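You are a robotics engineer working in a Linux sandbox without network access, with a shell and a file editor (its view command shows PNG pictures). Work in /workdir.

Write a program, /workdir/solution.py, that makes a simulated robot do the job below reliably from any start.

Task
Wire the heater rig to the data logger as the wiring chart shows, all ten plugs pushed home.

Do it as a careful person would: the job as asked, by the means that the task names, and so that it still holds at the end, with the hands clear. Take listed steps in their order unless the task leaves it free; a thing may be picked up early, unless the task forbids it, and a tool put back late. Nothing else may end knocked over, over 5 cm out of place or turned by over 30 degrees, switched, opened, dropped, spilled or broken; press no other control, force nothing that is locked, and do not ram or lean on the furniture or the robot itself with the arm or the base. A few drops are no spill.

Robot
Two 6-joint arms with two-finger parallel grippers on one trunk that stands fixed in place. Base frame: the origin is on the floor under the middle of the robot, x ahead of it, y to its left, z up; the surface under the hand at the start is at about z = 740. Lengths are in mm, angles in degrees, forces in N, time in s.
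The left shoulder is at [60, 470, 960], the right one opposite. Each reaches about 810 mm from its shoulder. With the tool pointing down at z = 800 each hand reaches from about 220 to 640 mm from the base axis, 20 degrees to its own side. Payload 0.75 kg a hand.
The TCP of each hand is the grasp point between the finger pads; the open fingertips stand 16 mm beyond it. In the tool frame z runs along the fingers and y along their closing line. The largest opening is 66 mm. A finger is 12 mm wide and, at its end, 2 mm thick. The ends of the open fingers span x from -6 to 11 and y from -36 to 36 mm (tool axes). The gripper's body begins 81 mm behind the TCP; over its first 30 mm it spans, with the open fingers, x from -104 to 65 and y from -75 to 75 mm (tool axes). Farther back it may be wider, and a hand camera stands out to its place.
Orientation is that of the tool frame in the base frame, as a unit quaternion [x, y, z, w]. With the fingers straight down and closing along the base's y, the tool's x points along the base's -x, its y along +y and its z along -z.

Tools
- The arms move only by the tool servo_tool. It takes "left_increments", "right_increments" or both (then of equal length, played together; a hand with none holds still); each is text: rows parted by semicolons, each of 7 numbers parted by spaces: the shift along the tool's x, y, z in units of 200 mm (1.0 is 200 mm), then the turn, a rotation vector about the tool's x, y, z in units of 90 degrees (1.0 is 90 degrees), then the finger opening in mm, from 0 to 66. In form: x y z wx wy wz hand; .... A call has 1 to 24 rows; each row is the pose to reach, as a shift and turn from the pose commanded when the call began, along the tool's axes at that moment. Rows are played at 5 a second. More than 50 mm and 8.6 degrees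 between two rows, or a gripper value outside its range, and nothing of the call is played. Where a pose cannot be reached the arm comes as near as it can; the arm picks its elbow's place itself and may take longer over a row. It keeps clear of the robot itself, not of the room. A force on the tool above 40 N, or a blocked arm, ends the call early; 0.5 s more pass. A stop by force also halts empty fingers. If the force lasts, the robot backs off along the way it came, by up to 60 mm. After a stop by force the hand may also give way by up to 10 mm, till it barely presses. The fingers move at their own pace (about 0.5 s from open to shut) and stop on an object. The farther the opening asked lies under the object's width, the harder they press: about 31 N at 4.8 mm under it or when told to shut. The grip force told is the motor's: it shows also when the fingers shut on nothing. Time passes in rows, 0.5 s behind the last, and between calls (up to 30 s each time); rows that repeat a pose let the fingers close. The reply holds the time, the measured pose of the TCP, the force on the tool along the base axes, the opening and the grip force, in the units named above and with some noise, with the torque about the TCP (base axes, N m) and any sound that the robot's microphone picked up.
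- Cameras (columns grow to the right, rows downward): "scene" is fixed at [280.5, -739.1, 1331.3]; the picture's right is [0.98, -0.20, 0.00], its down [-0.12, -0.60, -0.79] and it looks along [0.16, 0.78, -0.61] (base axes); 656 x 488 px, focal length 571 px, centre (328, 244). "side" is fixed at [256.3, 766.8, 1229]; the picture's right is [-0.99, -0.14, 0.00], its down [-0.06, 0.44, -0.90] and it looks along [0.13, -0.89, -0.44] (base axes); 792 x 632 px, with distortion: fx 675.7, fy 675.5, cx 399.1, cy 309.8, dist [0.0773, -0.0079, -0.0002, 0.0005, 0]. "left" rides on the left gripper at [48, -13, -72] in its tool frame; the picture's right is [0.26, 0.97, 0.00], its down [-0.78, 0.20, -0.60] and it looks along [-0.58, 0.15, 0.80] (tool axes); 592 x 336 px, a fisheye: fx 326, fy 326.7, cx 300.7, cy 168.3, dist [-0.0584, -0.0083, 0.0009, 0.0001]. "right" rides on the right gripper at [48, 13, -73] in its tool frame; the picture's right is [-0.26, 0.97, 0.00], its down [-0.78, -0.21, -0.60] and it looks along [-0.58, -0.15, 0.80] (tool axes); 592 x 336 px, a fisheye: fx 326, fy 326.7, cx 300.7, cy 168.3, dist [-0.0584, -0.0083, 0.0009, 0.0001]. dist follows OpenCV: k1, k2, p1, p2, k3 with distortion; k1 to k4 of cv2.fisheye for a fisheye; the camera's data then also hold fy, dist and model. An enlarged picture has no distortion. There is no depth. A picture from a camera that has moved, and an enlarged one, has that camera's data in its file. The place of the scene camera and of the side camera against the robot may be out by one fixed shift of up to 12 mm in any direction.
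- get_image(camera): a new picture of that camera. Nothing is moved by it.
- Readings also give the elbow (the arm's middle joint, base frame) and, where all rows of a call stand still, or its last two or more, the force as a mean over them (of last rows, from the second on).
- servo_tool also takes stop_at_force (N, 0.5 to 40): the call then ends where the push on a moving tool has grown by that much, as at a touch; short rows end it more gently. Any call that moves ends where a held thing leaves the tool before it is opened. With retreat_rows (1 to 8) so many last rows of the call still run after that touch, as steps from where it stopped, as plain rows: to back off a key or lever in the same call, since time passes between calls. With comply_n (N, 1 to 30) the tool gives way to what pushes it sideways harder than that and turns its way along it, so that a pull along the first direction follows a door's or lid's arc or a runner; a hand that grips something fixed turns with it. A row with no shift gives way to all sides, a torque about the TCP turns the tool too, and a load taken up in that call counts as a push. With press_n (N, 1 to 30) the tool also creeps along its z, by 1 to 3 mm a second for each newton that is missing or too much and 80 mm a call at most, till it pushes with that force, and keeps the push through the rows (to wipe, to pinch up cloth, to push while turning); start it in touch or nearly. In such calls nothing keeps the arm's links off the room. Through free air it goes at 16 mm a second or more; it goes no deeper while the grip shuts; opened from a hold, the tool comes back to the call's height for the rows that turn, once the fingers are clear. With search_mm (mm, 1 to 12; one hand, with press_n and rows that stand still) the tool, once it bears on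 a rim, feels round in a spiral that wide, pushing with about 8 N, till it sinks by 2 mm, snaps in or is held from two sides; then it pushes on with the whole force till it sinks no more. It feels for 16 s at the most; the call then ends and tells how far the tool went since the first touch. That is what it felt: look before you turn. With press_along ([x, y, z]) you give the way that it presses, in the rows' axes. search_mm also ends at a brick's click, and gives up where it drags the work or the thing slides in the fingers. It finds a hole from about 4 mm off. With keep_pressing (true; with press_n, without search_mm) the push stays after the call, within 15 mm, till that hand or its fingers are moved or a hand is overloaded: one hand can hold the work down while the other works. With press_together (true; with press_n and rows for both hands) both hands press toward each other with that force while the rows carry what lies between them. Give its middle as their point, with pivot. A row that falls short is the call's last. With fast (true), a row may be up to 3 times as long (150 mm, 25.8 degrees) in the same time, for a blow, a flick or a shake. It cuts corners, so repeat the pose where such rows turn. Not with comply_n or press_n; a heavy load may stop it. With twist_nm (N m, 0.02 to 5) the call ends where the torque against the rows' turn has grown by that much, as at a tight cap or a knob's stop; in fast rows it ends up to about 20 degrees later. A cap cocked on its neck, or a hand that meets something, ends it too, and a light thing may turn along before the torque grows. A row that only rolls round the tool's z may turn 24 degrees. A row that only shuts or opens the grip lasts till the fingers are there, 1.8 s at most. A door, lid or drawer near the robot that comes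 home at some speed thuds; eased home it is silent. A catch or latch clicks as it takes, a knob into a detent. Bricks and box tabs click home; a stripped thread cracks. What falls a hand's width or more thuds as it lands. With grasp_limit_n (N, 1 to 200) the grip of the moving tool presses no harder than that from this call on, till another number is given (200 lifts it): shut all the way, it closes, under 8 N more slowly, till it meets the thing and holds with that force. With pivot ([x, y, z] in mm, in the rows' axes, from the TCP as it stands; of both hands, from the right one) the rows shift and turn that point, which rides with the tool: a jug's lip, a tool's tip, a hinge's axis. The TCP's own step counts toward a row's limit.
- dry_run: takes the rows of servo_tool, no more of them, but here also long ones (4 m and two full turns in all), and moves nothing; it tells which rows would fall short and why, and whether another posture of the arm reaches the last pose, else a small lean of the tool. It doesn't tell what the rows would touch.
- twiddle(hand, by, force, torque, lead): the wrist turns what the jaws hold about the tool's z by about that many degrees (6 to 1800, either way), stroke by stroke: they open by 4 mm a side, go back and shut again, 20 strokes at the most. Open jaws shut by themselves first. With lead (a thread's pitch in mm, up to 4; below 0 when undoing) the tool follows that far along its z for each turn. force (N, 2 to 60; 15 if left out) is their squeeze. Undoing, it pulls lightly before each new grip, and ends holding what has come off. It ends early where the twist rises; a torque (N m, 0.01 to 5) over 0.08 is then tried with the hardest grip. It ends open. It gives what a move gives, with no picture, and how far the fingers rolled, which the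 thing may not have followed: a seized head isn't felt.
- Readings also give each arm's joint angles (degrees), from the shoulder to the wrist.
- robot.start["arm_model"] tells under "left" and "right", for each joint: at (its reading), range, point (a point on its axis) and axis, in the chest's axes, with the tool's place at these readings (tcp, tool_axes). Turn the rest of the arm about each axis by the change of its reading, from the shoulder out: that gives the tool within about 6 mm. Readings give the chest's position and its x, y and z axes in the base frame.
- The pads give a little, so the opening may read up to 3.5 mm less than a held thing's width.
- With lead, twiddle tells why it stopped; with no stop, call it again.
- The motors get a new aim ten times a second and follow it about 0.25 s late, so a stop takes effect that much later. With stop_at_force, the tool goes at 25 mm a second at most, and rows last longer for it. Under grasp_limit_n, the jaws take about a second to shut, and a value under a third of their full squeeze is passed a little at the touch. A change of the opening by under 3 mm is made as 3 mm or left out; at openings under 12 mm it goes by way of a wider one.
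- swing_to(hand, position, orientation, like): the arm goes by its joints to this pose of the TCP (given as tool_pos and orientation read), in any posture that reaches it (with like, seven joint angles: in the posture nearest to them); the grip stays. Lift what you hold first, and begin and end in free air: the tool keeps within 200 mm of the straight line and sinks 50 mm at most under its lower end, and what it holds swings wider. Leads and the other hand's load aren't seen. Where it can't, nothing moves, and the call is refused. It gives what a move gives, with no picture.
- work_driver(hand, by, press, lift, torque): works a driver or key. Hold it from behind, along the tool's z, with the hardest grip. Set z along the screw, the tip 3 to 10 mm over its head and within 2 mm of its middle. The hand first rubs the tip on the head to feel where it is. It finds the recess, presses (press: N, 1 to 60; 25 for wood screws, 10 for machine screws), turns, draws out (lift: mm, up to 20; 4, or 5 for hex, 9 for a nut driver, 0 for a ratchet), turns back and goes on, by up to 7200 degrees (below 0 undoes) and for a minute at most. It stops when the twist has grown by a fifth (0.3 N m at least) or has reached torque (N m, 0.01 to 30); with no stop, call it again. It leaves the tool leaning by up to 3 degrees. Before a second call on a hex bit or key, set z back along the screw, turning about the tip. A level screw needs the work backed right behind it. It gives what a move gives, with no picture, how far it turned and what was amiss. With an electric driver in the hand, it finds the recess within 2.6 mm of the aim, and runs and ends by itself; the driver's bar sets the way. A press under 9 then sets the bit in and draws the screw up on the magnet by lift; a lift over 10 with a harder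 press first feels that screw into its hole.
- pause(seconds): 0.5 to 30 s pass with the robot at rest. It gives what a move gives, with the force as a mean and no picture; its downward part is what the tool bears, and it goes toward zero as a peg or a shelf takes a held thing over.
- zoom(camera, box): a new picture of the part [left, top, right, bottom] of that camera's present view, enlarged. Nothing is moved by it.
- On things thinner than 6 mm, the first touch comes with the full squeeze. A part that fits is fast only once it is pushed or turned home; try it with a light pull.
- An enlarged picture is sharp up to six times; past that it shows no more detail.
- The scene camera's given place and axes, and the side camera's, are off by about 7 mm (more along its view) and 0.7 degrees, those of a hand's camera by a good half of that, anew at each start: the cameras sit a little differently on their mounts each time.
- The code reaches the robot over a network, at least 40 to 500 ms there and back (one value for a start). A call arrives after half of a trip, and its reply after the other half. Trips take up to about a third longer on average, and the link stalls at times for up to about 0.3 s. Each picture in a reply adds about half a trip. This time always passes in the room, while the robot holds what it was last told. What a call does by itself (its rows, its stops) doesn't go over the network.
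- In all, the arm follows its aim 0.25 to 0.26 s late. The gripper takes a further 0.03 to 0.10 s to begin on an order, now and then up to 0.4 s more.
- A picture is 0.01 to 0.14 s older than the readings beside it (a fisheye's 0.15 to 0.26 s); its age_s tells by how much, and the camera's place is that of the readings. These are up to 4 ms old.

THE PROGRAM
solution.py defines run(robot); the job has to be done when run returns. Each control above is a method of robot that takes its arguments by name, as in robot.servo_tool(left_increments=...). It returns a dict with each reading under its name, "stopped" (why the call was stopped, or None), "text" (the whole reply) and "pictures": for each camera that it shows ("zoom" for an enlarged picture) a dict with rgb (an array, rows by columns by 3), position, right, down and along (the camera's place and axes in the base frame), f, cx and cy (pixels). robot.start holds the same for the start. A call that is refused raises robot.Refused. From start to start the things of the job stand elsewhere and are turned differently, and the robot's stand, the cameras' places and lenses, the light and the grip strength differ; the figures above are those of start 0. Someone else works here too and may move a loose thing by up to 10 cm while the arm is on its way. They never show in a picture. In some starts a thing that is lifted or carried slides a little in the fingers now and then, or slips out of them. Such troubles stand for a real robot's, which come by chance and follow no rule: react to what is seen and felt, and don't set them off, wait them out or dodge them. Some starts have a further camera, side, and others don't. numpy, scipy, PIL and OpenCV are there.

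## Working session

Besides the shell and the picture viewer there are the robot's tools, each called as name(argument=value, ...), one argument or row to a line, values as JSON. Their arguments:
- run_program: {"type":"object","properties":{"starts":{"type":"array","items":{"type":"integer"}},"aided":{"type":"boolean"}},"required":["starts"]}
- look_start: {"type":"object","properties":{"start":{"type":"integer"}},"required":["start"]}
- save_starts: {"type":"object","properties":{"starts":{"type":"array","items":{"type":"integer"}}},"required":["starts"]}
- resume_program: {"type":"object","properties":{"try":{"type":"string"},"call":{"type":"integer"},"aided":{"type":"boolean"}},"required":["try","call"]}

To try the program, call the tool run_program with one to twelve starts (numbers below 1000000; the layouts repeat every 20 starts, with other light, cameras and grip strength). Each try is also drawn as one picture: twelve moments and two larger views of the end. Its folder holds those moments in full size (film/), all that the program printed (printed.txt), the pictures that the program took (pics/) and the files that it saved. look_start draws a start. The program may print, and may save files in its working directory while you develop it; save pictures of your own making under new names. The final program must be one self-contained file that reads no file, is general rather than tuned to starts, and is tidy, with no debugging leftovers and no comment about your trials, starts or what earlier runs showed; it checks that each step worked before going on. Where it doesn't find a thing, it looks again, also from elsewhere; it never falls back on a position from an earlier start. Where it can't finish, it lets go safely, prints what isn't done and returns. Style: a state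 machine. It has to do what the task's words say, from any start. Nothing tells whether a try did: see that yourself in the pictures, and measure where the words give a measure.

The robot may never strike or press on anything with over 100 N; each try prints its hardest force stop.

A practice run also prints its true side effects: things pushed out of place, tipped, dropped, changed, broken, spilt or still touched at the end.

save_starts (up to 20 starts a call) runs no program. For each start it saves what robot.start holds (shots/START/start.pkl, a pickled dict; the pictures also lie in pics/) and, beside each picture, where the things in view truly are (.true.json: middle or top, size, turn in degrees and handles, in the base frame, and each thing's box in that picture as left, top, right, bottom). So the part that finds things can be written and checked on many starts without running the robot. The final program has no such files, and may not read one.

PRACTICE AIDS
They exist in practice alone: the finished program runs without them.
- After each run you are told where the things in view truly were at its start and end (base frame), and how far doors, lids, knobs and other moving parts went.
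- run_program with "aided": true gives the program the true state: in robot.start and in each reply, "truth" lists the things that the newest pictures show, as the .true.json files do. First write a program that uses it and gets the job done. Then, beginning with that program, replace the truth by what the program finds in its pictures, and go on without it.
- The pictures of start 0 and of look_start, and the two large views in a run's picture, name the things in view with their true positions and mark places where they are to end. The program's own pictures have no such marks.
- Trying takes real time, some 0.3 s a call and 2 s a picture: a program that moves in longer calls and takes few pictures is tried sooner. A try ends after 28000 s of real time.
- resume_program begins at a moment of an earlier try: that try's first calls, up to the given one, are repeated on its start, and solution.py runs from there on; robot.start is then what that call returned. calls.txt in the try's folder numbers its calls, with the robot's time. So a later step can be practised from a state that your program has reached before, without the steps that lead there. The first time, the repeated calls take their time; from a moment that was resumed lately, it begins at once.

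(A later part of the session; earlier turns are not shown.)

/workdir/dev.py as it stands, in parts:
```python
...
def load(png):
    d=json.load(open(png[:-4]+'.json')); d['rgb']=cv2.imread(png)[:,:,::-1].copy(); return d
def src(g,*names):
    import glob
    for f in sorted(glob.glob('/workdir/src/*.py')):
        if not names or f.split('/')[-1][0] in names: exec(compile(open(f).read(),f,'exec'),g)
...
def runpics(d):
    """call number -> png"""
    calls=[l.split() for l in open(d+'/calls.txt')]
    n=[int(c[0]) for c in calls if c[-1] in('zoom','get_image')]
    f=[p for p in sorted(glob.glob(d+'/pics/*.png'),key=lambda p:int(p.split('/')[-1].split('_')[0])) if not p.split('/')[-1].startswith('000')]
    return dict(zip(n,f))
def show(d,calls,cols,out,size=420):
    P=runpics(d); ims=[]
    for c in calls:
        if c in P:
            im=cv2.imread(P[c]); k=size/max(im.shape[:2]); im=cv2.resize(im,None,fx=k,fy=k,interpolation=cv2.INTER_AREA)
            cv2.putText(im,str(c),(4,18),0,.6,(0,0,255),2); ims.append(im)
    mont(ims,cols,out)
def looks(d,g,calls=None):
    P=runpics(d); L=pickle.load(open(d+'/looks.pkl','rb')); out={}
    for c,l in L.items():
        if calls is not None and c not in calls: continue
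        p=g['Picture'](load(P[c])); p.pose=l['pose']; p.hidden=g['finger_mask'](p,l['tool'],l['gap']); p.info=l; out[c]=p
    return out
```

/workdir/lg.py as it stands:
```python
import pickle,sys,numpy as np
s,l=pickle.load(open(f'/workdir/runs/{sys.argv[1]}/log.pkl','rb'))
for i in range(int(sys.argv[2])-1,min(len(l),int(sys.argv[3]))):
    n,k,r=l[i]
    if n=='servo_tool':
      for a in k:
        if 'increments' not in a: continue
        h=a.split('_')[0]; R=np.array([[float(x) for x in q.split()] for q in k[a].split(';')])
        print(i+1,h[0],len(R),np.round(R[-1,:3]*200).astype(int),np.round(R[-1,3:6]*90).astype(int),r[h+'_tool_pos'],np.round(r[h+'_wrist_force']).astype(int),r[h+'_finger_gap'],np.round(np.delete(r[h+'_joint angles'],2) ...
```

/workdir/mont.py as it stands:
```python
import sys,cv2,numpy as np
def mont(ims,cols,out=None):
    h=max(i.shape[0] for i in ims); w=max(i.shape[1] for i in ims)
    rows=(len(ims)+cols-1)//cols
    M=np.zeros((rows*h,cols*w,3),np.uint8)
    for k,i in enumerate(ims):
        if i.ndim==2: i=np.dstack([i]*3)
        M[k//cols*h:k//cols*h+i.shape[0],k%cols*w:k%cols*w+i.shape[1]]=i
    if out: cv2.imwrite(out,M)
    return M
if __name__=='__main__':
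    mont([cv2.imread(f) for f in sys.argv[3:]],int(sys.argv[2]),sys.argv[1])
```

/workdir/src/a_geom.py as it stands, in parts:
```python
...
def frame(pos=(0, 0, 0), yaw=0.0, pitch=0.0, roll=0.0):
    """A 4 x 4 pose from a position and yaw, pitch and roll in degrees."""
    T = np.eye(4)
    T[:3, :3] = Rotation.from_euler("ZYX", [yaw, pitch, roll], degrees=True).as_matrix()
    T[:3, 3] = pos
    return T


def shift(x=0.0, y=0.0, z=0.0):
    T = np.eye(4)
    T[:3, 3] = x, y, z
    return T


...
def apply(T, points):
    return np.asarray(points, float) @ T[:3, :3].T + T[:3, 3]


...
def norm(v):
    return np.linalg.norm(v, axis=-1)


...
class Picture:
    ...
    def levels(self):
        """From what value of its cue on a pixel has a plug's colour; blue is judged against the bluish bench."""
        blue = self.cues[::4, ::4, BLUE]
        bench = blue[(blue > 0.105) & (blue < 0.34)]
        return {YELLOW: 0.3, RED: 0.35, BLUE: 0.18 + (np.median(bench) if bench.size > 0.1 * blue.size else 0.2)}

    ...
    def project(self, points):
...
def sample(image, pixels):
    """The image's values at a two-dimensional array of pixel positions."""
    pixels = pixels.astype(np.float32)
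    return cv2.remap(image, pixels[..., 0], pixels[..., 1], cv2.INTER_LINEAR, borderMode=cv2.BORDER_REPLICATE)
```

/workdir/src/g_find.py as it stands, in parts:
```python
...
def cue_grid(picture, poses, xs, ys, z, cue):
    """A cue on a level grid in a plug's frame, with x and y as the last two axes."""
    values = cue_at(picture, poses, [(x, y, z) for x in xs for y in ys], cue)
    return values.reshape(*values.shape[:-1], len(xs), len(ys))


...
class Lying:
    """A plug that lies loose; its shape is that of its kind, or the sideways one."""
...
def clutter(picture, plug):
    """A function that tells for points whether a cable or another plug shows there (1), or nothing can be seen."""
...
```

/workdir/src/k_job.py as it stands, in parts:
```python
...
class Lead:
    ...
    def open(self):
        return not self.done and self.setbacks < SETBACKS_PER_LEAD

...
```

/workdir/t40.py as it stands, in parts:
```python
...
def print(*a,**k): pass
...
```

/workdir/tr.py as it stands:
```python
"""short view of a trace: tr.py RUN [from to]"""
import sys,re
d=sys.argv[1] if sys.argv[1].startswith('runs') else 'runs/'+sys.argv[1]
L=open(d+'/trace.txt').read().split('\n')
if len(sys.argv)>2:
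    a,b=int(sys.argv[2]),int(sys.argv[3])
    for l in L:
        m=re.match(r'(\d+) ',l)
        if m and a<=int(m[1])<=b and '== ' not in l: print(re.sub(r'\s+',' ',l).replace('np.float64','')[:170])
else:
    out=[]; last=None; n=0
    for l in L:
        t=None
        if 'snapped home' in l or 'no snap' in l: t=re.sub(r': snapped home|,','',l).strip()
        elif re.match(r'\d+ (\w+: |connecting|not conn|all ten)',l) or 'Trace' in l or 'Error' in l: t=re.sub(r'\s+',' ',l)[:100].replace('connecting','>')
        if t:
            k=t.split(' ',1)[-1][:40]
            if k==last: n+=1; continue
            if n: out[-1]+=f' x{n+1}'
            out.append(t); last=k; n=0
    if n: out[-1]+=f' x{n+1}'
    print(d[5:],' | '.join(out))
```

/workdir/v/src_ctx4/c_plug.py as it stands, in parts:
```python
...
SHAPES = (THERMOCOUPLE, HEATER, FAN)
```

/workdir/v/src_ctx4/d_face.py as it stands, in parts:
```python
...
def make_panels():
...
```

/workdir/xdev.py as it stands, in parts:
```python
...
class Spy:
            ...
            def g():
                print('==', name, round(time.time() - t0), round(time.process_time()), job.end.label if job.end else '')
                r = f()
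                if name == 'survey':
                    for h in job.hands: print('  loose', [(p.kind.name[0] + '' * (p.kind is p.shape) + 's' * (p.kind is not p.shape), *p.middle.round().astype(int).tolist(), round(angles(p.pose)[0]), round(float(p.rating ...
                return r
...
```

```bash
cd /workdir && python3 tr.py 014_start41 166 238; python3 lg.py 014_start41 172 238
```

```text
166 BASE: snapped home
173 CH 2 [-30.6 0.2 6. ] 0.86 110 [-4.3 -4.7 2.1]
175 CH 2 [-14.1 1.2 0.8] 0.73 71 [-5.4 -4.3 0.9]
177 CH 2 [-8. 0. -0.8] 0.73 62 [-4.9 -5.5 1.6]
179 CH 2 [-5. 0.7 0.2] 0.72 57 [-5.2 -4.9 1.9]
182 CH 2 [ 4.8 -0.3 -0.4] 0.77 61 [-8.3 -3.2 -2.6]
184 CH 2 [ 8.4 -0.2 -0.6] 0.68 67 [-14.5 -3.1 -3.4]
186 CH 2 [10.3 -0.3 -0.7] 0.67 72 [-25.3 -4.7 -1.8]
188 CH 2 [11.1 -0.3 -0.6] 0.66 75 [-29.2 -3. 2.8]
190 CH 2 [11.3 -0.3 -0.8] 0.67 74 [-34.9 -6. 2.6]
192 CH 2 [11.4 -0.3 -0.8] 0.67 74 [-39.1 -5.6 2.1]
193 CH 2: pushed in, but no snap was heard
199 CH 2 gap 3.5 0.69 262 0.9
202 near 0.65 [ 0.7 0.1 -0.7 -0.6 -0.1 -0.3]
204 down -0.7 [-0.7 -0.1 -0.7] [0.4 0.7 2.3]
206 CH 2 [ 9.8 -0.3 -0.6] 0.7 76 [-2.8 -1.9 2.5]
208 CH 2 [11.1 -0.5 -1. ] 0.69 77 [-21.4 0.1 3.7]
210 CH 2 [11.2 -0.5 -0.9] 0.69 77 [-29.9 -2.2 1.7]
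212 CH 2 [11.4 -0.4 -0.9] 0.69 78 [-26.1 2. -3.5]
214 CH 2 [11.6 -0.4 -1. ] 0.67 80 [-26.5 5.2 -4.6]
215 CH 2: pushed in, but no snap was heard
221 CH 2 gap 3.4 0.76 260 0.93
224 near 0.56 [ 1. -0.4 -0.3 -0.7 -0.3 -0.4]
226 down 0.7 [-0.2 1.3 0.7] [0.1 1.1 2.6]
228 CH 2 [ 9.9 -0. -0.7] 0.69 71 [0.7 1.7 4.3]
230 CH 2 [10.7 -0.2 -0.7] 0.7 74 [-26. -3.4 1.7]
232 CH 2 [10.9 -0.2 -0.8] 0.69 73 [-28.9 -3. 2. ]
234 CH 2 [11.3 -0.1 -0.8] 0.68 75 [-32.6 -3.6 3.7]
236 CH 2 [11.3 -0. -0.8] 0.68 71 [-39.1 -5.1 2.6]
237 CH 2: pushed in, but no snap was heard
237 push: row 1 steps farther than a row can; nothing moved
172 r 4 [-10   2  19] [ 0 -1  0] [425.3, -191.6, 793.7] [-4 -5  2] 23.7 [ 44  29 107 -30  32  69] 
174 r 4 [-13   0  12] [0 0 0] [441.4, -190.5, 788.4] [-5 -4  1] 23.7 [ 43  31 104 -30  32  66] 
176 r 3 [-5 -1  3] [0 0 0] [447.8, -191.5, 787.2] [-5 -6  2] 23.7 [ 42  32 104 -30  32  66] 
178 r 3 [-4  0  1] [0 0 0] [450.8, -191.1, 787.4] [-5 -5  2] 23.7 [ 42  32 103 -29  32  65] 
180 r 5 [-6  0  3] [0 0 0] [457.2, -191.8, 787.0] [-6 -5  1] 23.7 [ 41  33 101 -28  33  63] 
181 r 7 [-17  -9   0] [ 0 -1  1] [460.2, -192.0, 786.8] [-8 -3 -3] 23.7 [ 41  33 101 -28  33  62] 
183 r 5 [-14  -7   1] [ 0 -1  1] [464.0, -192.0, 786.6] [-14  -3  -3] 23.7 [ 41  33 100 -28  33  62] 
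185 r 5 [-12  -6   1] [ 0 -1  1] [465.8, -191.3, 786.3] [-25  -5  -2] 23.7 [ 40  34 100 -28  33  62] 
187 r 5 [-8 -4  1] [ 0 -1  0] [466.6, -190.9, 786.2] [-29  -3   3] 23.7 [ 40  34  99 -28  33  62] 
189 r 5 [-7 -5  0] [ 0 -1  0] [466.8, -190.9, 786.0] [-35  -6   3] 23.7 [ 40  34  99 -28  33  62] 
191 r 5 [-7 -4  0] [ 0 -1  1] [466.8, -190.8, 785.9] [-39  -6   2] 23.7 [ 40  34  99 -28  33  62] 
193 r 5 [57 33 -4] [ 0  5 -4] [465.9, -191.5, 787.0] [-10  -8   5] 23.7 [ 41  34  99 -28  34  62] 
194 r 4 [ 9 -1  0] [ 1  1 -1] [464.8, -190.8, 786.7] [-3 -3  2] 32.7 [ 41  34  99 -28  34  62] 
195 r 6 [-20   6 -40] [-1 -1  0] [465.1, -188.6, 816.4] [ 0  0 -4] 32.7 [ 41  30  98 -25  38  58] 
196 r 7 [  6   0 -62] [ 0  1 -1] [438.7, -185.3, 876.4] [ 6  3 -3] 32.7 [ 43  21 100 -22  45  55] 
197 r 12 [  78 -143 -140] [ 1 26 30] [317.1, -325.7, 985.7] [5 3 0] 65.7 [ 26 -10 115   5  76  52] 
198 r 12 [-31 199 115] [  3   6 -30] [430.5, -161.8, 877.8] [-7 -5  0] 65.7 [36 35 74  8 78 32] 
200 r 8 [-36 -32  29] [  2 -31   1] [463.3, -189.5, 833.7] [ 5  3 -2] 33.9 [ 40  28  98 -20  40  53] 
201 r 5 [13 -8 34] [1 1 1] [461.7, -192.0, 807.7] [1 1 3] 33.9 [ 40  30 100 -23  36  56] 
203 r 4 [-4  4  9] [ 0 -1  1] [465.0, -191.9, 797.0] [-4 -4  1] 33.9 [ 40  32  99 -24  35  58] 
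204 r 4 [ 8 -3 11] [0 0 0] [465.6, -191.4, 788.2] [0 1 2] 33.9 [ 40  34  99 -24  34  59] 
205 r 4 [-1  0 -1] [0 0 0] [465.4, -191.5, 787.9] [-3 -2  2] 24.0 [ 40  34  99 -24  34  59] 
207 r 7 [-37 -22  -1] [ 0 -4  3] [466.7, -190.7, 786.6] [-21   0   4] 24.0 [ 40  34  99 -25  34  61] 
209 r 5 [-12   0  -1] [ 0 -1  0] [466.9, -190.4, 786.5] [-30  -2   2] 24.0 [ 40  34  99 -25  34  61] 
211 r 5 [-10  -4  -8] [ 0 -1  0] [467.2, -190.4, 786.4] [-26   2  -4] 23.7 [ 40  34  99 -25  34  61] 
213 r 5 [-7 -4  0] [ 0 -1  0] [467.5, -190.3, 786.3] [-26   5  -5] 23.7 [ 40  34  99 -26  33  61] 
215 r 5 [56 35 -3] [-1  5 -4] [466.5, -190.8, 787.6] [-4 -2 -1] 23.7 [ 40  34  99 -25  34  61] 
216 r 4 [12 -2  7] [ 1  2 -1] [465.6, -191.9, 787.5] [-5 -4  2] 32.7 [ 40  34  99 -25  34  60] 
217 r 7 [-21   1 -38] [-1 -1  1] [467.7, -189.7, 817.7] [ 3  2 -4] 32.7 [ 40  30  98 -22  38  56] 
218 r 7 [ 10   1 -63] [ 0  1 -1] [440.7, -189.4, 877.5] [ 5  4 -2] 32.7 [ 42  21 100 -19  45  54] 
219 r 12 [  77 -139 -140] [ 3 24 28] [318.4, -327.6, 983.7] [4 2 0] 65.7 [ 25 -10 116   6  75  51] 
220 r 12 [-28 199 115] [  3   7 -30] [428.2, -160.2, 875.1] [-7 -6  0] 65.7 [37 35 74  8 77 32] 
222 r 8 [-39 -34  27] [  2 -31   2] [464.7, -190.0, 833.8] [ 6  4 -2] 33.9 [ 40  28  98 -20  40  54] 
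223 r 5 [16 -3 33] [1 1 0] [462.0, -190.2, 809.7] [2 1 3] 33.9 [ 40  31  99 -22  37  56] 
225 r 4 [-5 -1 11] [ 0 -1  1] [465.6, -190.4, 797.1] [-5 -4  2] 33.9 [ 40  33  98 -24  36  59] 
226 r 4 [ 8 -4 11] [0 1 0] [465.6, -192.6, 786.9] [0 1 3] 33.9 [ 40  34  99 -25  34  60] 
227 r 4 [ 0 -1  1] [0 0 0] [465.0, -191.7, 786.2] [1 2 4] 24.0 [ 40  34 100 -25  33  60] 
229 r 7 [-41 -17  -3] [-1 -3  4] [465.8, -190.8, 785.5] [-26  -3   2] 24.0 [ 40  34  99 -25  33  60] 
231 r 5 [-8 -4  1] [0 0 0] [466.1, -190.4, 785.5] [-29  -3   2] 24.0 [ 40  34  99 -24  34  60] 
233 r 5 [-8 -4  0] [ 0 -1  0] [466.5, -189.9, 785.4] [-33  -4   4] 23.7 [ 40  34  99 -24  33  59] 
235 r 5 [-7 -4  0] [ 0 -1  0] [466.8, -189.8, 785.3] [-39  -5   3] 23.7 [ 40  34  99 -24  33  59] 
237 r 5 [58 33 -3] [ 0  5 -5] [416.7, -155.3, 772.1] [1 0 2] 23.7 [ 46  34 100 -20  35  58] 
```

```bash
cd /workdir && python3 - <<'E'
import pickle,dev
s,l=pickle.load(open('runs/014_start41/log.pkl','rb'))
for i in (234,235,236): print(i+1,[x for x in l[i][2]['text'].split('\n') if not x.startswith(('left_','chest'))])
s,l=pickle.load(open('runs/014_start47/log.pkl','rb'))
for i in (322,): print(i+1,[x for x in l[i][2]['text'].split('\n') if not x.startswith(('left_','chest'))],list(l[i][2]))
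dev.show('runs/014_start41',[179,186,192,199,221,236],3,'v/a.png',520)
E
```

```text
235 ['clock: 347.4', 'right_tool_pos: [466.8, -189.8, 785.3]', 'right_orientation: [0.002, 0.984, 0.001, 0.181]', 'right_wrist_force: [-39.1, -5.1, 2.6]', 'right_mean force: [-38.51, -5.74, 2.12]', 'right_torque: [0.38, 0.08, 0.18]', 'right_finger_gap: 23.7', 'right_finger_force: 33.1', 'right_joint angles: [39.8, 34.0, 0.0, 98.7, -24.2, 33.4, 58.7]', 'right_elbow: [226.9, -330.9, 1174.9]', "right joints allow a turn about the tool's z of: [110.0, -230.0]", 'stops so far: 1']
236 ['1.43 times; it has an f, cx and cy of its own']
237 ['clock: 349.7', 'right_tool_pos: [416.7, -155.3, 772.1]', 'right_orientation: [-0.039, 0.989, -0.001, 0.145]', 'right_wrist_force: [1.1, 0.0, 1.5]', 'right_torque: [-0.1, 0.02, 0.05]', 'right_finger_gap: 23.7', 'right_finger_force: 33.2', 'right_joint angles: [46.3, 34.5, 0.0, 100.0, -20.5, 35.1, 57.5]', 'right_elbow: [210.9, -312.0, 1173.7]', "right joints allow a turn about the tool's z of: [110.0, -230.0]", 'stops so far: 1']
323 ['clock: 602.2', 'right_tool_pos: [233.3, -266.7, 774.4]', 'right_orientation: [0.758, 0.619, -0.158, 0.128]', 'right_wrist_force: [-1.4, -2.0, 2.3]', 'right_torque: [0.02, 0.09, -0.01]', 'right_finger_gap: 35.8', 'right_finger_force: 0.0', 'right_joint angles: [56.0, 24.1, 0.0, 123.1, -10.6, 55.2, 165.3]', 'right_elbow: [159.2, -323.0, 1209.9]', "right hand out of reach, approached as far as the arm can: row 2 (row 2: the arm would meet the robot's body; short by 5.0 mm and 1.0 degrees)", "right joints allow a turn about the tool's z of: [10.0, -140.0]"] ['stopped', 'text', 'clock', 'left_tool_pos', 'left_orientation', 'left_wrist_force', 'left_torque', 'left_finger_gap', 'left_finger_force', 'left_joint angles', 'left_elbow',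 'right_tool_pos', 'right_orientation', 'right_wrist_force', 'right_torque', 'right_finger_gap', 'right_finger_force', 'right_joint angles', 'right_elbow', 'right hand out of reach, approached as far as the arm can', "right joints allow a turn about the tool's z of", 'chest position', 'chest axes', 'pictures']
```

View /workdir/v/a.png

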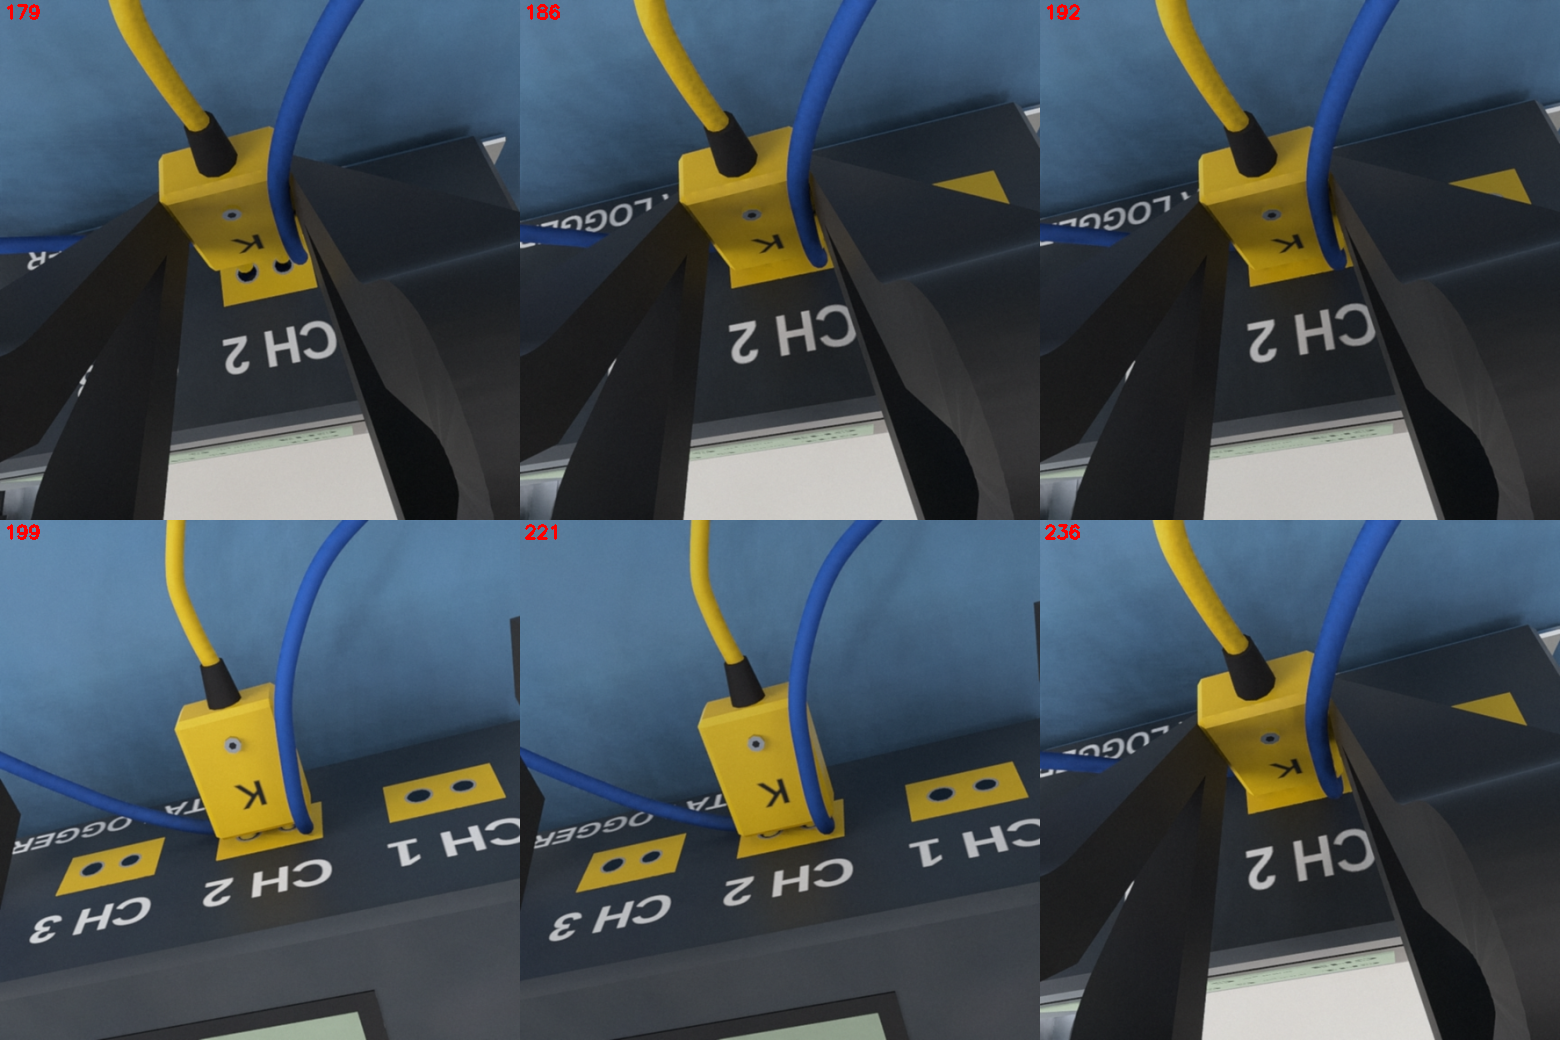

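```bash
cd /workdir && python3 - <<'E'
import pickle,dev
s,l=pickle.load(open('runs/014_start41/log.pkl','rb'))
last=None
for i,(n,k,r) in enumerate(l[:240]):
    t=[x for x in r['text'].split('\n') if x.startswith('stops')]
    if n=='servo_tool' and t!=last: print(i+1,t,r['stopped']); last=t
P=dev.runpics('runs/014_start41'); print([c for c in P if 110<c<180])
dev.show('runs/014_start41',[c for c in P if 120<c<176][:18],6,'v/a.png',320)
E
python3 tr.py 014_start41 119 150;  python3 lg.py 014_start41 135 150;python3 lg.py 014_start41 168 172
```

```text
1 [] None
107 ['stops so far: 1'] stopped in row 3 (left hand): the arm was blocked; the commanded pose is now the measured one
[115, 117, 120, 123, 126, 131, 133, 136, 139, 142, 148, 152, 154, 156, 158, 161, 163, 165, 173, 175, 177, 179]
121 loose [('y', 386, 232, 748, 87, 1.45), ('y', 327, 129, 747, 91, 1.44), ('y', 269, 217, 745, 91, 1.4), ('r', 384, 21, 747, 105, 1.32)]
121 loose [('y', 382, -363, 745, -74, 1.44), ('y', 278, -281, 750, -89, 1.39), ('y', 408, -258, 750, -67, 1.33), ('r', 311, -453, 746, -99, 1.29)]
121 connecting BASE to CH 2
123 grip 0.0 [21, 25, 0, 0, 5.5, 1.4, True, False] roll 0 [387.1 232.8 747.4] [87.3 -0.1 1.3]
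126 near 1.0 [-1.4 0.6 -0.9 -1.6 0. -0.2]
128 down -0.6 [ 0.3 0.3 -0.6] [-1. 1.3 2.8]
136 moves 27 10 [0, 0, 28]
139 grip 0.1 [21, 25, 0, 0, 5.5, 1.4, True, False] roll 0 [ 401.1 -229.4 747.3] [-78.4 -0.4 -2.9]
142 near 0.9 [-0.7 1. -1.4 2.3 0.6 -0.5]
145 down 0.0 [-0.2 0.7 0. ] [-3.6 -3.9 1.9]
135 r 2 [ 9 -3 -9] [-2  0 -1] [380.2, -306.8, 1008.2] [5 0 0] 65.7 [  9  -4 112  37  71  84] 
137 l 5 [29  0 -6] [0 0 0] [382.5, 236.1, 802.2] [-4  4  2] 23.7 [ 45  35  94 -20  71 140] 
138 r 8 [ 21  53 101] [1 0 2] [427.7, -231.8, 941.1] [-5 -3  0] 65.7 [ 19  13 104  39  59  88] 
140 r 13 [-75 -38 114] [  6 -58 -10] [392.3, -229.5, 805.5] [-2 -4  0] 35.7 [ 44  36  92 -18  71 130] 
141 r 4 [ 7 -4 25] [ 1 -1  0] [389.0, -231.4, 783.7] [1 1 1] 35.7 [ 44  38  92 -18  68 131] 
143 r 4 [5 8 9] [0 1 2] [390.3, -229.6, 769.1] [-4 -4  2] 35.7 [ 44  40  92 -18  67 132] 
144 r 2 [-4 -1 -8] [-1  1  0] [390.9, -230.2, 771.4] [ 5  4 -4] 35.7 [ 44  40  92 -17  67 132] 
145 r 4 [ 9  1 16] [ 0 -1  0] [391.0, -231.2, 760.7] [-4 -4  2] 35.7 [ 44  41  92 -18  65 132] 
146 r 4 [-1  0  0] [0 0 0] [391.8, -231.0, 760.5] [1 2 3] 23.7 [ 44  41  92 -18  65 132] 
147 r 6 [-12  -3 -29] [-1  0  0] [391.3, -231.4, 781.9] [ 4  4 -5] 23.7 [ 44  38  92 -18  68 131] 
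149 r 6 [  1   3 -36] [0 1 0] [391.0, -219.0, 811.8] [ 0  0 -5] 23.7 [ 45  36  89 -17  73 130] 
150 l 18 [ 51 -36 -46] [38 -1 77] [409.8, 162.6, 812.9] [ 2 -4 -3] 23.7 [ 50  27 106 -35  36  75] 
150 r 18 [-34  14  18] [-33  -4 -70] [412.9, -247.3, 812.0] [ 4  4 -4] 23.7 [ 40  20 118 -33  29  68] 
168 l 6 [-21  -3 -39] [ 1 -1  0] [463.5, 163.5, 816.2] [-2 -1 -4] 32.7 [ 44  33  94 -25  41  58] 
169 l 7 [  4   4 -62] [0 1 0] [441.4, 164.8, 877.0] [ 6 -5 -2] 32.7 [ 45  24  96 -23  48  57] 
170 l 12 [  77  170 -133] [ -4  23 -29] [324.4, 331.6, 982.4] [ 4 -4  0] 65.7 [ 27  -9 115   0  74  54] 
171 r 7 [ 6 59  7] [ 0  1 -1] [412.2, -197.0, 808.2] [-4 -6  0] 23.7 [ 45  25 110 -30  34  69] 
172 r 4 [-10   2  19] [ 0 -1  0] [425.3, -191.6, 793.7] [-4 -5  2] 23.7 [ 44  29 107 -30  32  69] 
```

View /workdir/v/a.png

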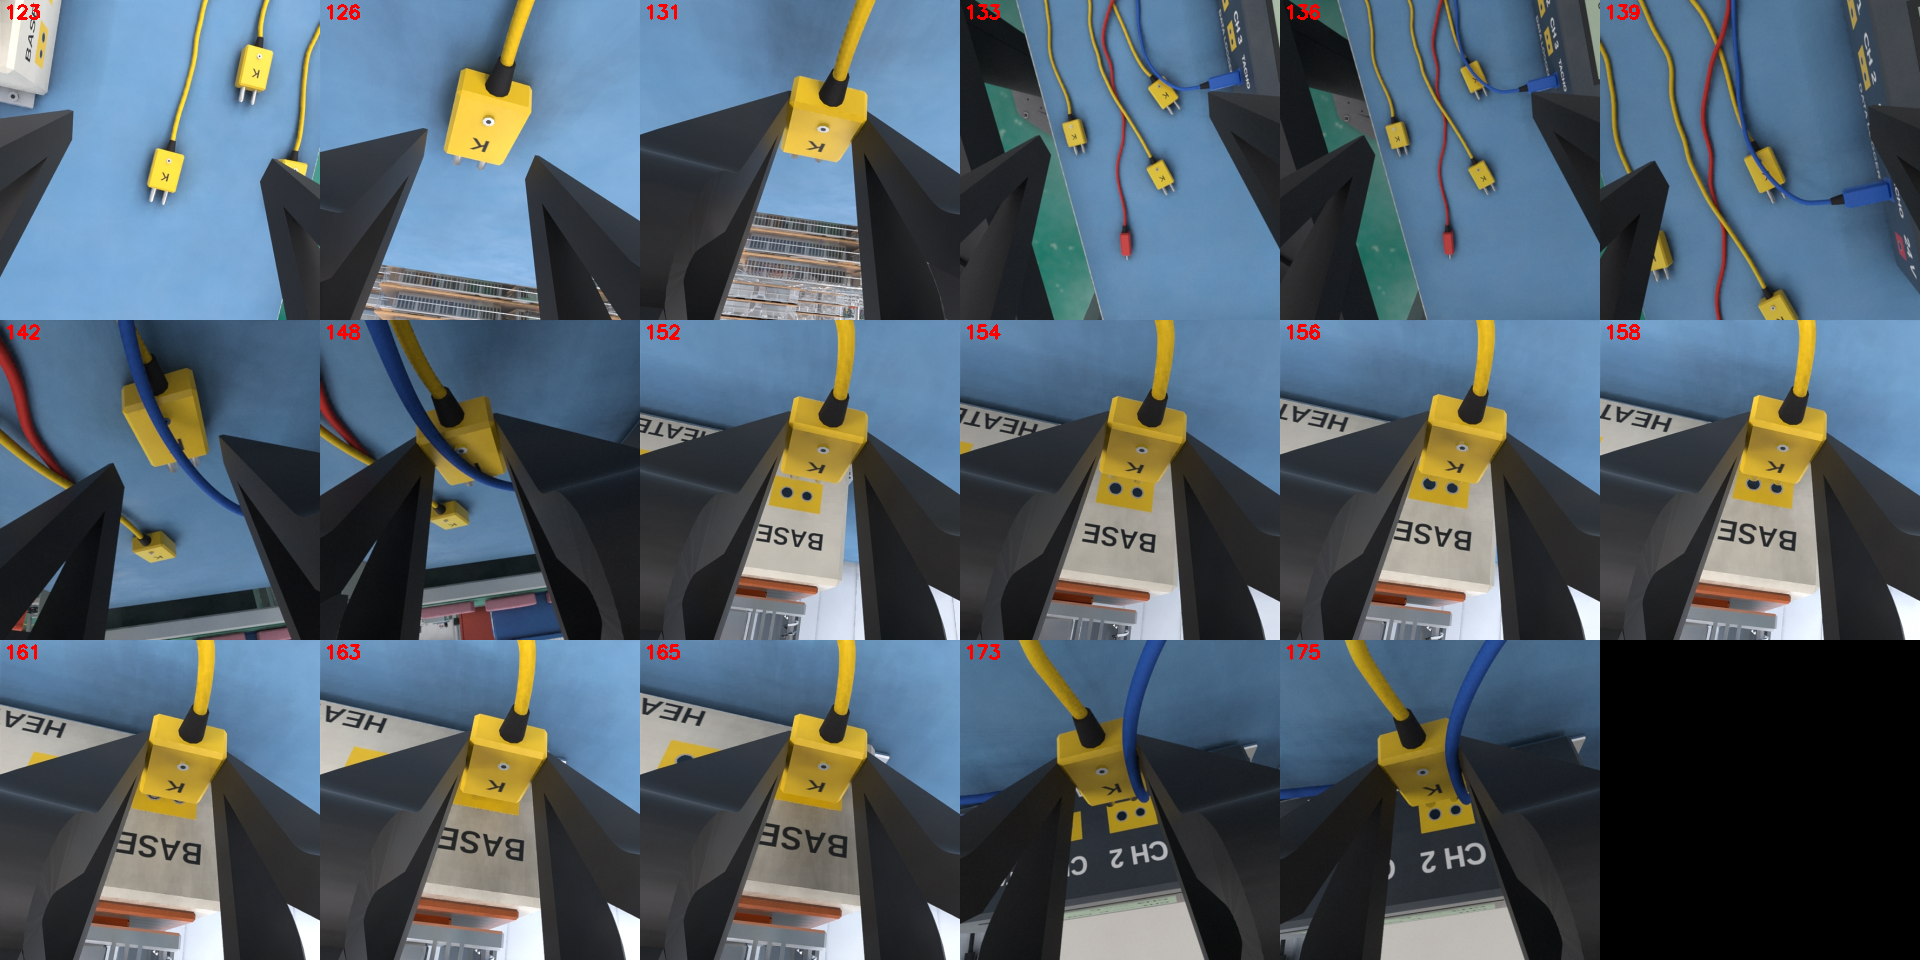

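```bash
cd /workdir && export OMP_NUM_THREADS=1 OPENBLAS_NUM_THREADS=1 && cat > t43.py <<'E'
# near views of plugs before gripping, where something coloured touches the outline
import dev,sys,pickle,re,glob
from dev import *
src(globals())
K={l:s for p in make_panels() for l,s in zip(p.labels,p.shapes)}
ims=[];data=[]
for d in sorted(glob.glob('runs/01[34]_*')):
    T=open(d+'/trace.txt').read()
    G=[(int(m[1]),np.array(m[2].split(),float),np.array(m[3].split(),float)) for m in re.finditer(r'^(\d+) grip .*roll -?\d \[(.*?)\] \[(.*?)\]',T,re.M)]
    P=looks(d,globals(),[g[0] for g in G]); last=None
    for c,mid,ang in G:
        if c not in P: continue
        if last is not None and norm(mid-last)<4: continue
        last=mid
        p=P[c]
        pose=frame(mid,*ang)@shift(17)
        k=max(SHAPES,key=lambda k:np.mean(cue_grid(p,pose,np.arange(-30,-4,3),(-4,0,4),6.5,k.cue)>p.levels[k.cue]))
        plug=Lying(k,k,pose); busy=clutter(p,plug)
        w=k.width/2+3
        ring=[(x,s*w,3) for x in np.arange(-37,4,1.) for s in (1,-1)]+[(x,y,3) for x in (-38,4) for y in np.arange(-w,w,1.)]
        b=busy(apply(pose,ring))
        data.append((d,c,k.name,pose))
        if (b>.6).sum()>1:
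            x,y=np.meshgrid(np.arange(25,-60,-.4),np.arange(-32,32,.4),indexing='ij')
            im=sample(p.rgb,p.project(apply(pose,np.stack([x,-y,0*x+6.5],-1))))[:,:,::-1].clip(0,255).astype(np.uint8).copy()
            cv2.putText(im,f'{d[-2:]}:{c}',(2,14),0,.5,(255,255,255),1); ims.append(im)
print(len(data),len(ims)); mont(ims,11,'v/a.png'); pickle.dump(data,open('v/near.pkl','wb'))
E
python3 t43.py
```

```text
154 30
```

View /workdir/v/a.png

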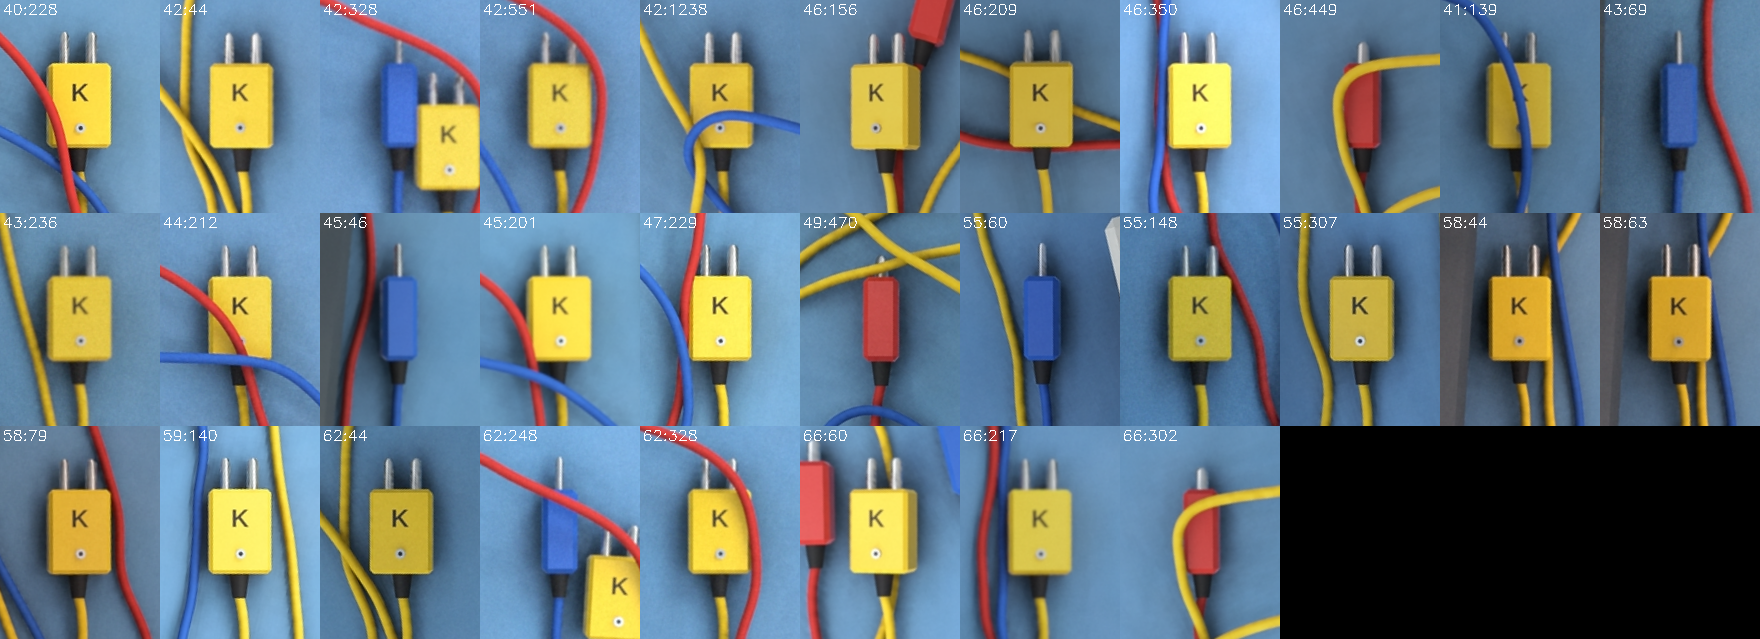

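```bash
cd /workdir && ls runs/014_start43/film; python3 - <<'E'
import cv2,glob
from mont import mont
ims=[]
for s in (43,44,45,58,59,62):
    f=sorted(glob.glob(f'runs/014_start{s}/film/*'))
    im=cv2.imread([x for x in f][-1]); print(f[-1],im.shape); ims.append(cv2.resize(im,(620,int(620*im.shape[0]/im.shape[1]))))
mont(ims,3,'v/a.png')
E
python3 tr.py 014_start66 298 345; python3 lg.py 014_start66 303 330;  python3 tr.py 014_start49 122 128
```

```text
00_0s.png
01_25s.png
02_64s.png
03_96s.png
04_122s.png
05_174s.png
06_219s.png
07_307s.png
08_383s.png
09_480s.png
10_658s.png
11_723s.png
runs/014_start43/film/11_723s.png (400, 640, 3)
runs/014_start44/film/11_692s.png (400, 640, 3)
runs/014_start45/film/11_852s.png (400, 640, 3)
runs/014_start58/film/11_878s.png (400, 640, 3)
runs/014_start59/film/11_675s.png (400, 640, 3)
runs/014_start62/film/11_760s.png (400, 640, 3)
300 loose [('y', 363, 213, 747, 87, 1.42), ('r', 425, 105, 745, 79, 1.09)]
300 loose [('y', 329, -284, 749, -94, 1.35), ('r', 406, -365, 745, -91, 1.3)]
300 connecting HEATER to 24 V
302 grip 1.5 [21, 25, 0, 0, 5.5, 4.6, True, False] roll 0 [425.2 105.3 746.8] [77.5 1. 3.2]
305 near 0.71 [ 0.1 -0.6 -0.4 -1.7 -0.9 0.7]
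310 down -1.6 [-0.7 1.1 -0.2] [-6.4 9.3 2.3]
314 wide 0.45 0.44
318 grip 0.1 [21, 25, 0, 0, 5.5, 1.4, True, False] roll 0 [ 406.8 -365.4 745.4] [-91.6 0.2 -3.1]
321 near 0.94 [ 0.1 2. -0.6 3.2 -0. -0.4]
323 near 0.81 [ 1. -0.4 -0.5 -2.2 -0.6 -0.2]
325 down -0.3 [-0.3 0.9 -0.3] [1.5 0. 3.9]
328 carry: the left hand cannot reach [419. 50. 814.]
329 carry: the left hand cannot reach [419. 48. 814.]
338 grip 0.1 [21, 25, 0, 0, 5.5, 1.4, True, False] roll 0 [ 398.8 -373. 744.3] [-109. -0.9 -3.5]
341 near 0.91 [ 0.1 2. -0.4 2.3 0.7 0.1]
344 down -0.2 [-2.2 -0.9 -0.2] [-3.1 -1.5 2.3]
303 l 13 [-58   8 103] [  5 -54  10] [428.8, 100.9, 811.1] [-6  9  1] 24.6 [ 52  56  50 -19  90 136] 
304 l 5 [ 5  5 30] [-2  0  1] [424.5, 106.1, 782.0] [-5  6  1] 24.6 [ 52  59  51 -18  88 135] 
306 l 3 [ 8 -3  2] [ 1  0 -1] [428.1, 103.0, 776.3] [-6  9  1] 24.6 [ 52  60  49 -18  88 136] 
307 l 2 [-1  4  6] [-1 -1  0] [425.3, 104.8, 772.1] [-3  6  2] 24.6 [ 52  61  49 -18  89 136] 
308 l 2 [ -5  -9 -16] [ 1  2 -1] [427.0, 104.0, 773.0] [ 1  0 -4] 24.6 [ 52  61  49 -18  88 136] 
309 l 4 [ 8  9 23] [-1 -2  0] [426.6, 104.1, 765.0] [ 2 -1  1] 24.6 [ 52  61  50 -18  87 137] 
310 l 2 [-1 -4  0] [0 1 0] [427.2, 103.3, 763.6] [-6  9  2] 24.6 [ 52  62  49 -18  87 137] 
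311 l 4 [ 0 -1 -2] [0 0 0] [427.2, 103.2, 763.6] [-4  6  2] 13.0 [ 52  62  49 -18  87 137] 
312 l 7 [ 33   5 -20] [0 0 0] [422.9, 70.9, 769.2] [-7 12  3] 12.9 [ 54  70  32 -18  97 137] 
313 l 6 [-14  -3 -35] [1 1 0] [421.3, 68.4, 791.3] [ 5 -7 -4] 12.9 [ 54  68  32 -18  98 136] 
315 r 14 [-117   39  -14] [-16  26  59] [444.5, -349.4, 997.0] [-6  0 -1] 65.9 [  1   6 101  37  73  83] 
317 r 6 [-43  -8  46] [-1 -1  1] [440.9, -357.5, 938.9] [0 1 3] 65.9 [  0   9 110  40  64  76] 
319 r 13 [-71 -36 115] [  1 -55   2] [405.3, -351.7, 801.5] [-3 -2  1] 25.5 [ 28  27 108 -19  59 137] 
320 r 5 [ 6 -6 28] [ 1 -1  0] [402.0, -353.5, 775.8] [2 1 2] 25.5 [ 28  30 108 -20  56 138] 
322 r 2 [1 8 0] [0 0 1] [405.0, -351.9, 772.7] [-5 -2  2] 25.5 [ 28  32 107 -20  57 138] 
324 r 3 [-1 -3 13] [ 0 -1  0] [404.6, -354.4, 764.1] [1 0 3] 25.5 [ 28  33 107 -20  56 139] 
325 r 4 [ 6 -1  9] [-1  0  0] [405.0, -355.7, 753.5] [2 0 4] 25.5 [ 28  34 108 -21  54 141] 
326 r 4 [-1  0  0] [0 0 0] [403.4, -355.3, 753.2] [1 2 7] 12.9 [ 28  34 108 -22  54 141] 
327 r 6 [ -9   1 -31] [-1  1  0] [403.2, -355.6, 776.3] [ 4  2 -5] 12.9 [ 28  31 108 -21  57 140] 
124 loose [('y', 319, 132, 745, 89, 1.43), ('y', 286, 253, 747, 87, 1.4), ('y', 341, 280, 745, 90, 1.39), ('r', 376, 78, 745, 142, 1.39)]
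124 loose [('y', 338, -216, 747, -90, 1.41), ('y', 311, -364, 745, -91, 1.38), ('y', 270, -244, 749, -92, 1.38), ('r', 428, -381, 744, -93, 1.36)]
124 connecting HEATER to 24 V
126 grip 3.8 [17, 15, 0, 180, 4.0, 0.5, False, False] roll 0 [376.3 79.3 746.9] [141.3 -1.1 1.4]
126 fetch: there is no free spot for the red plug
```

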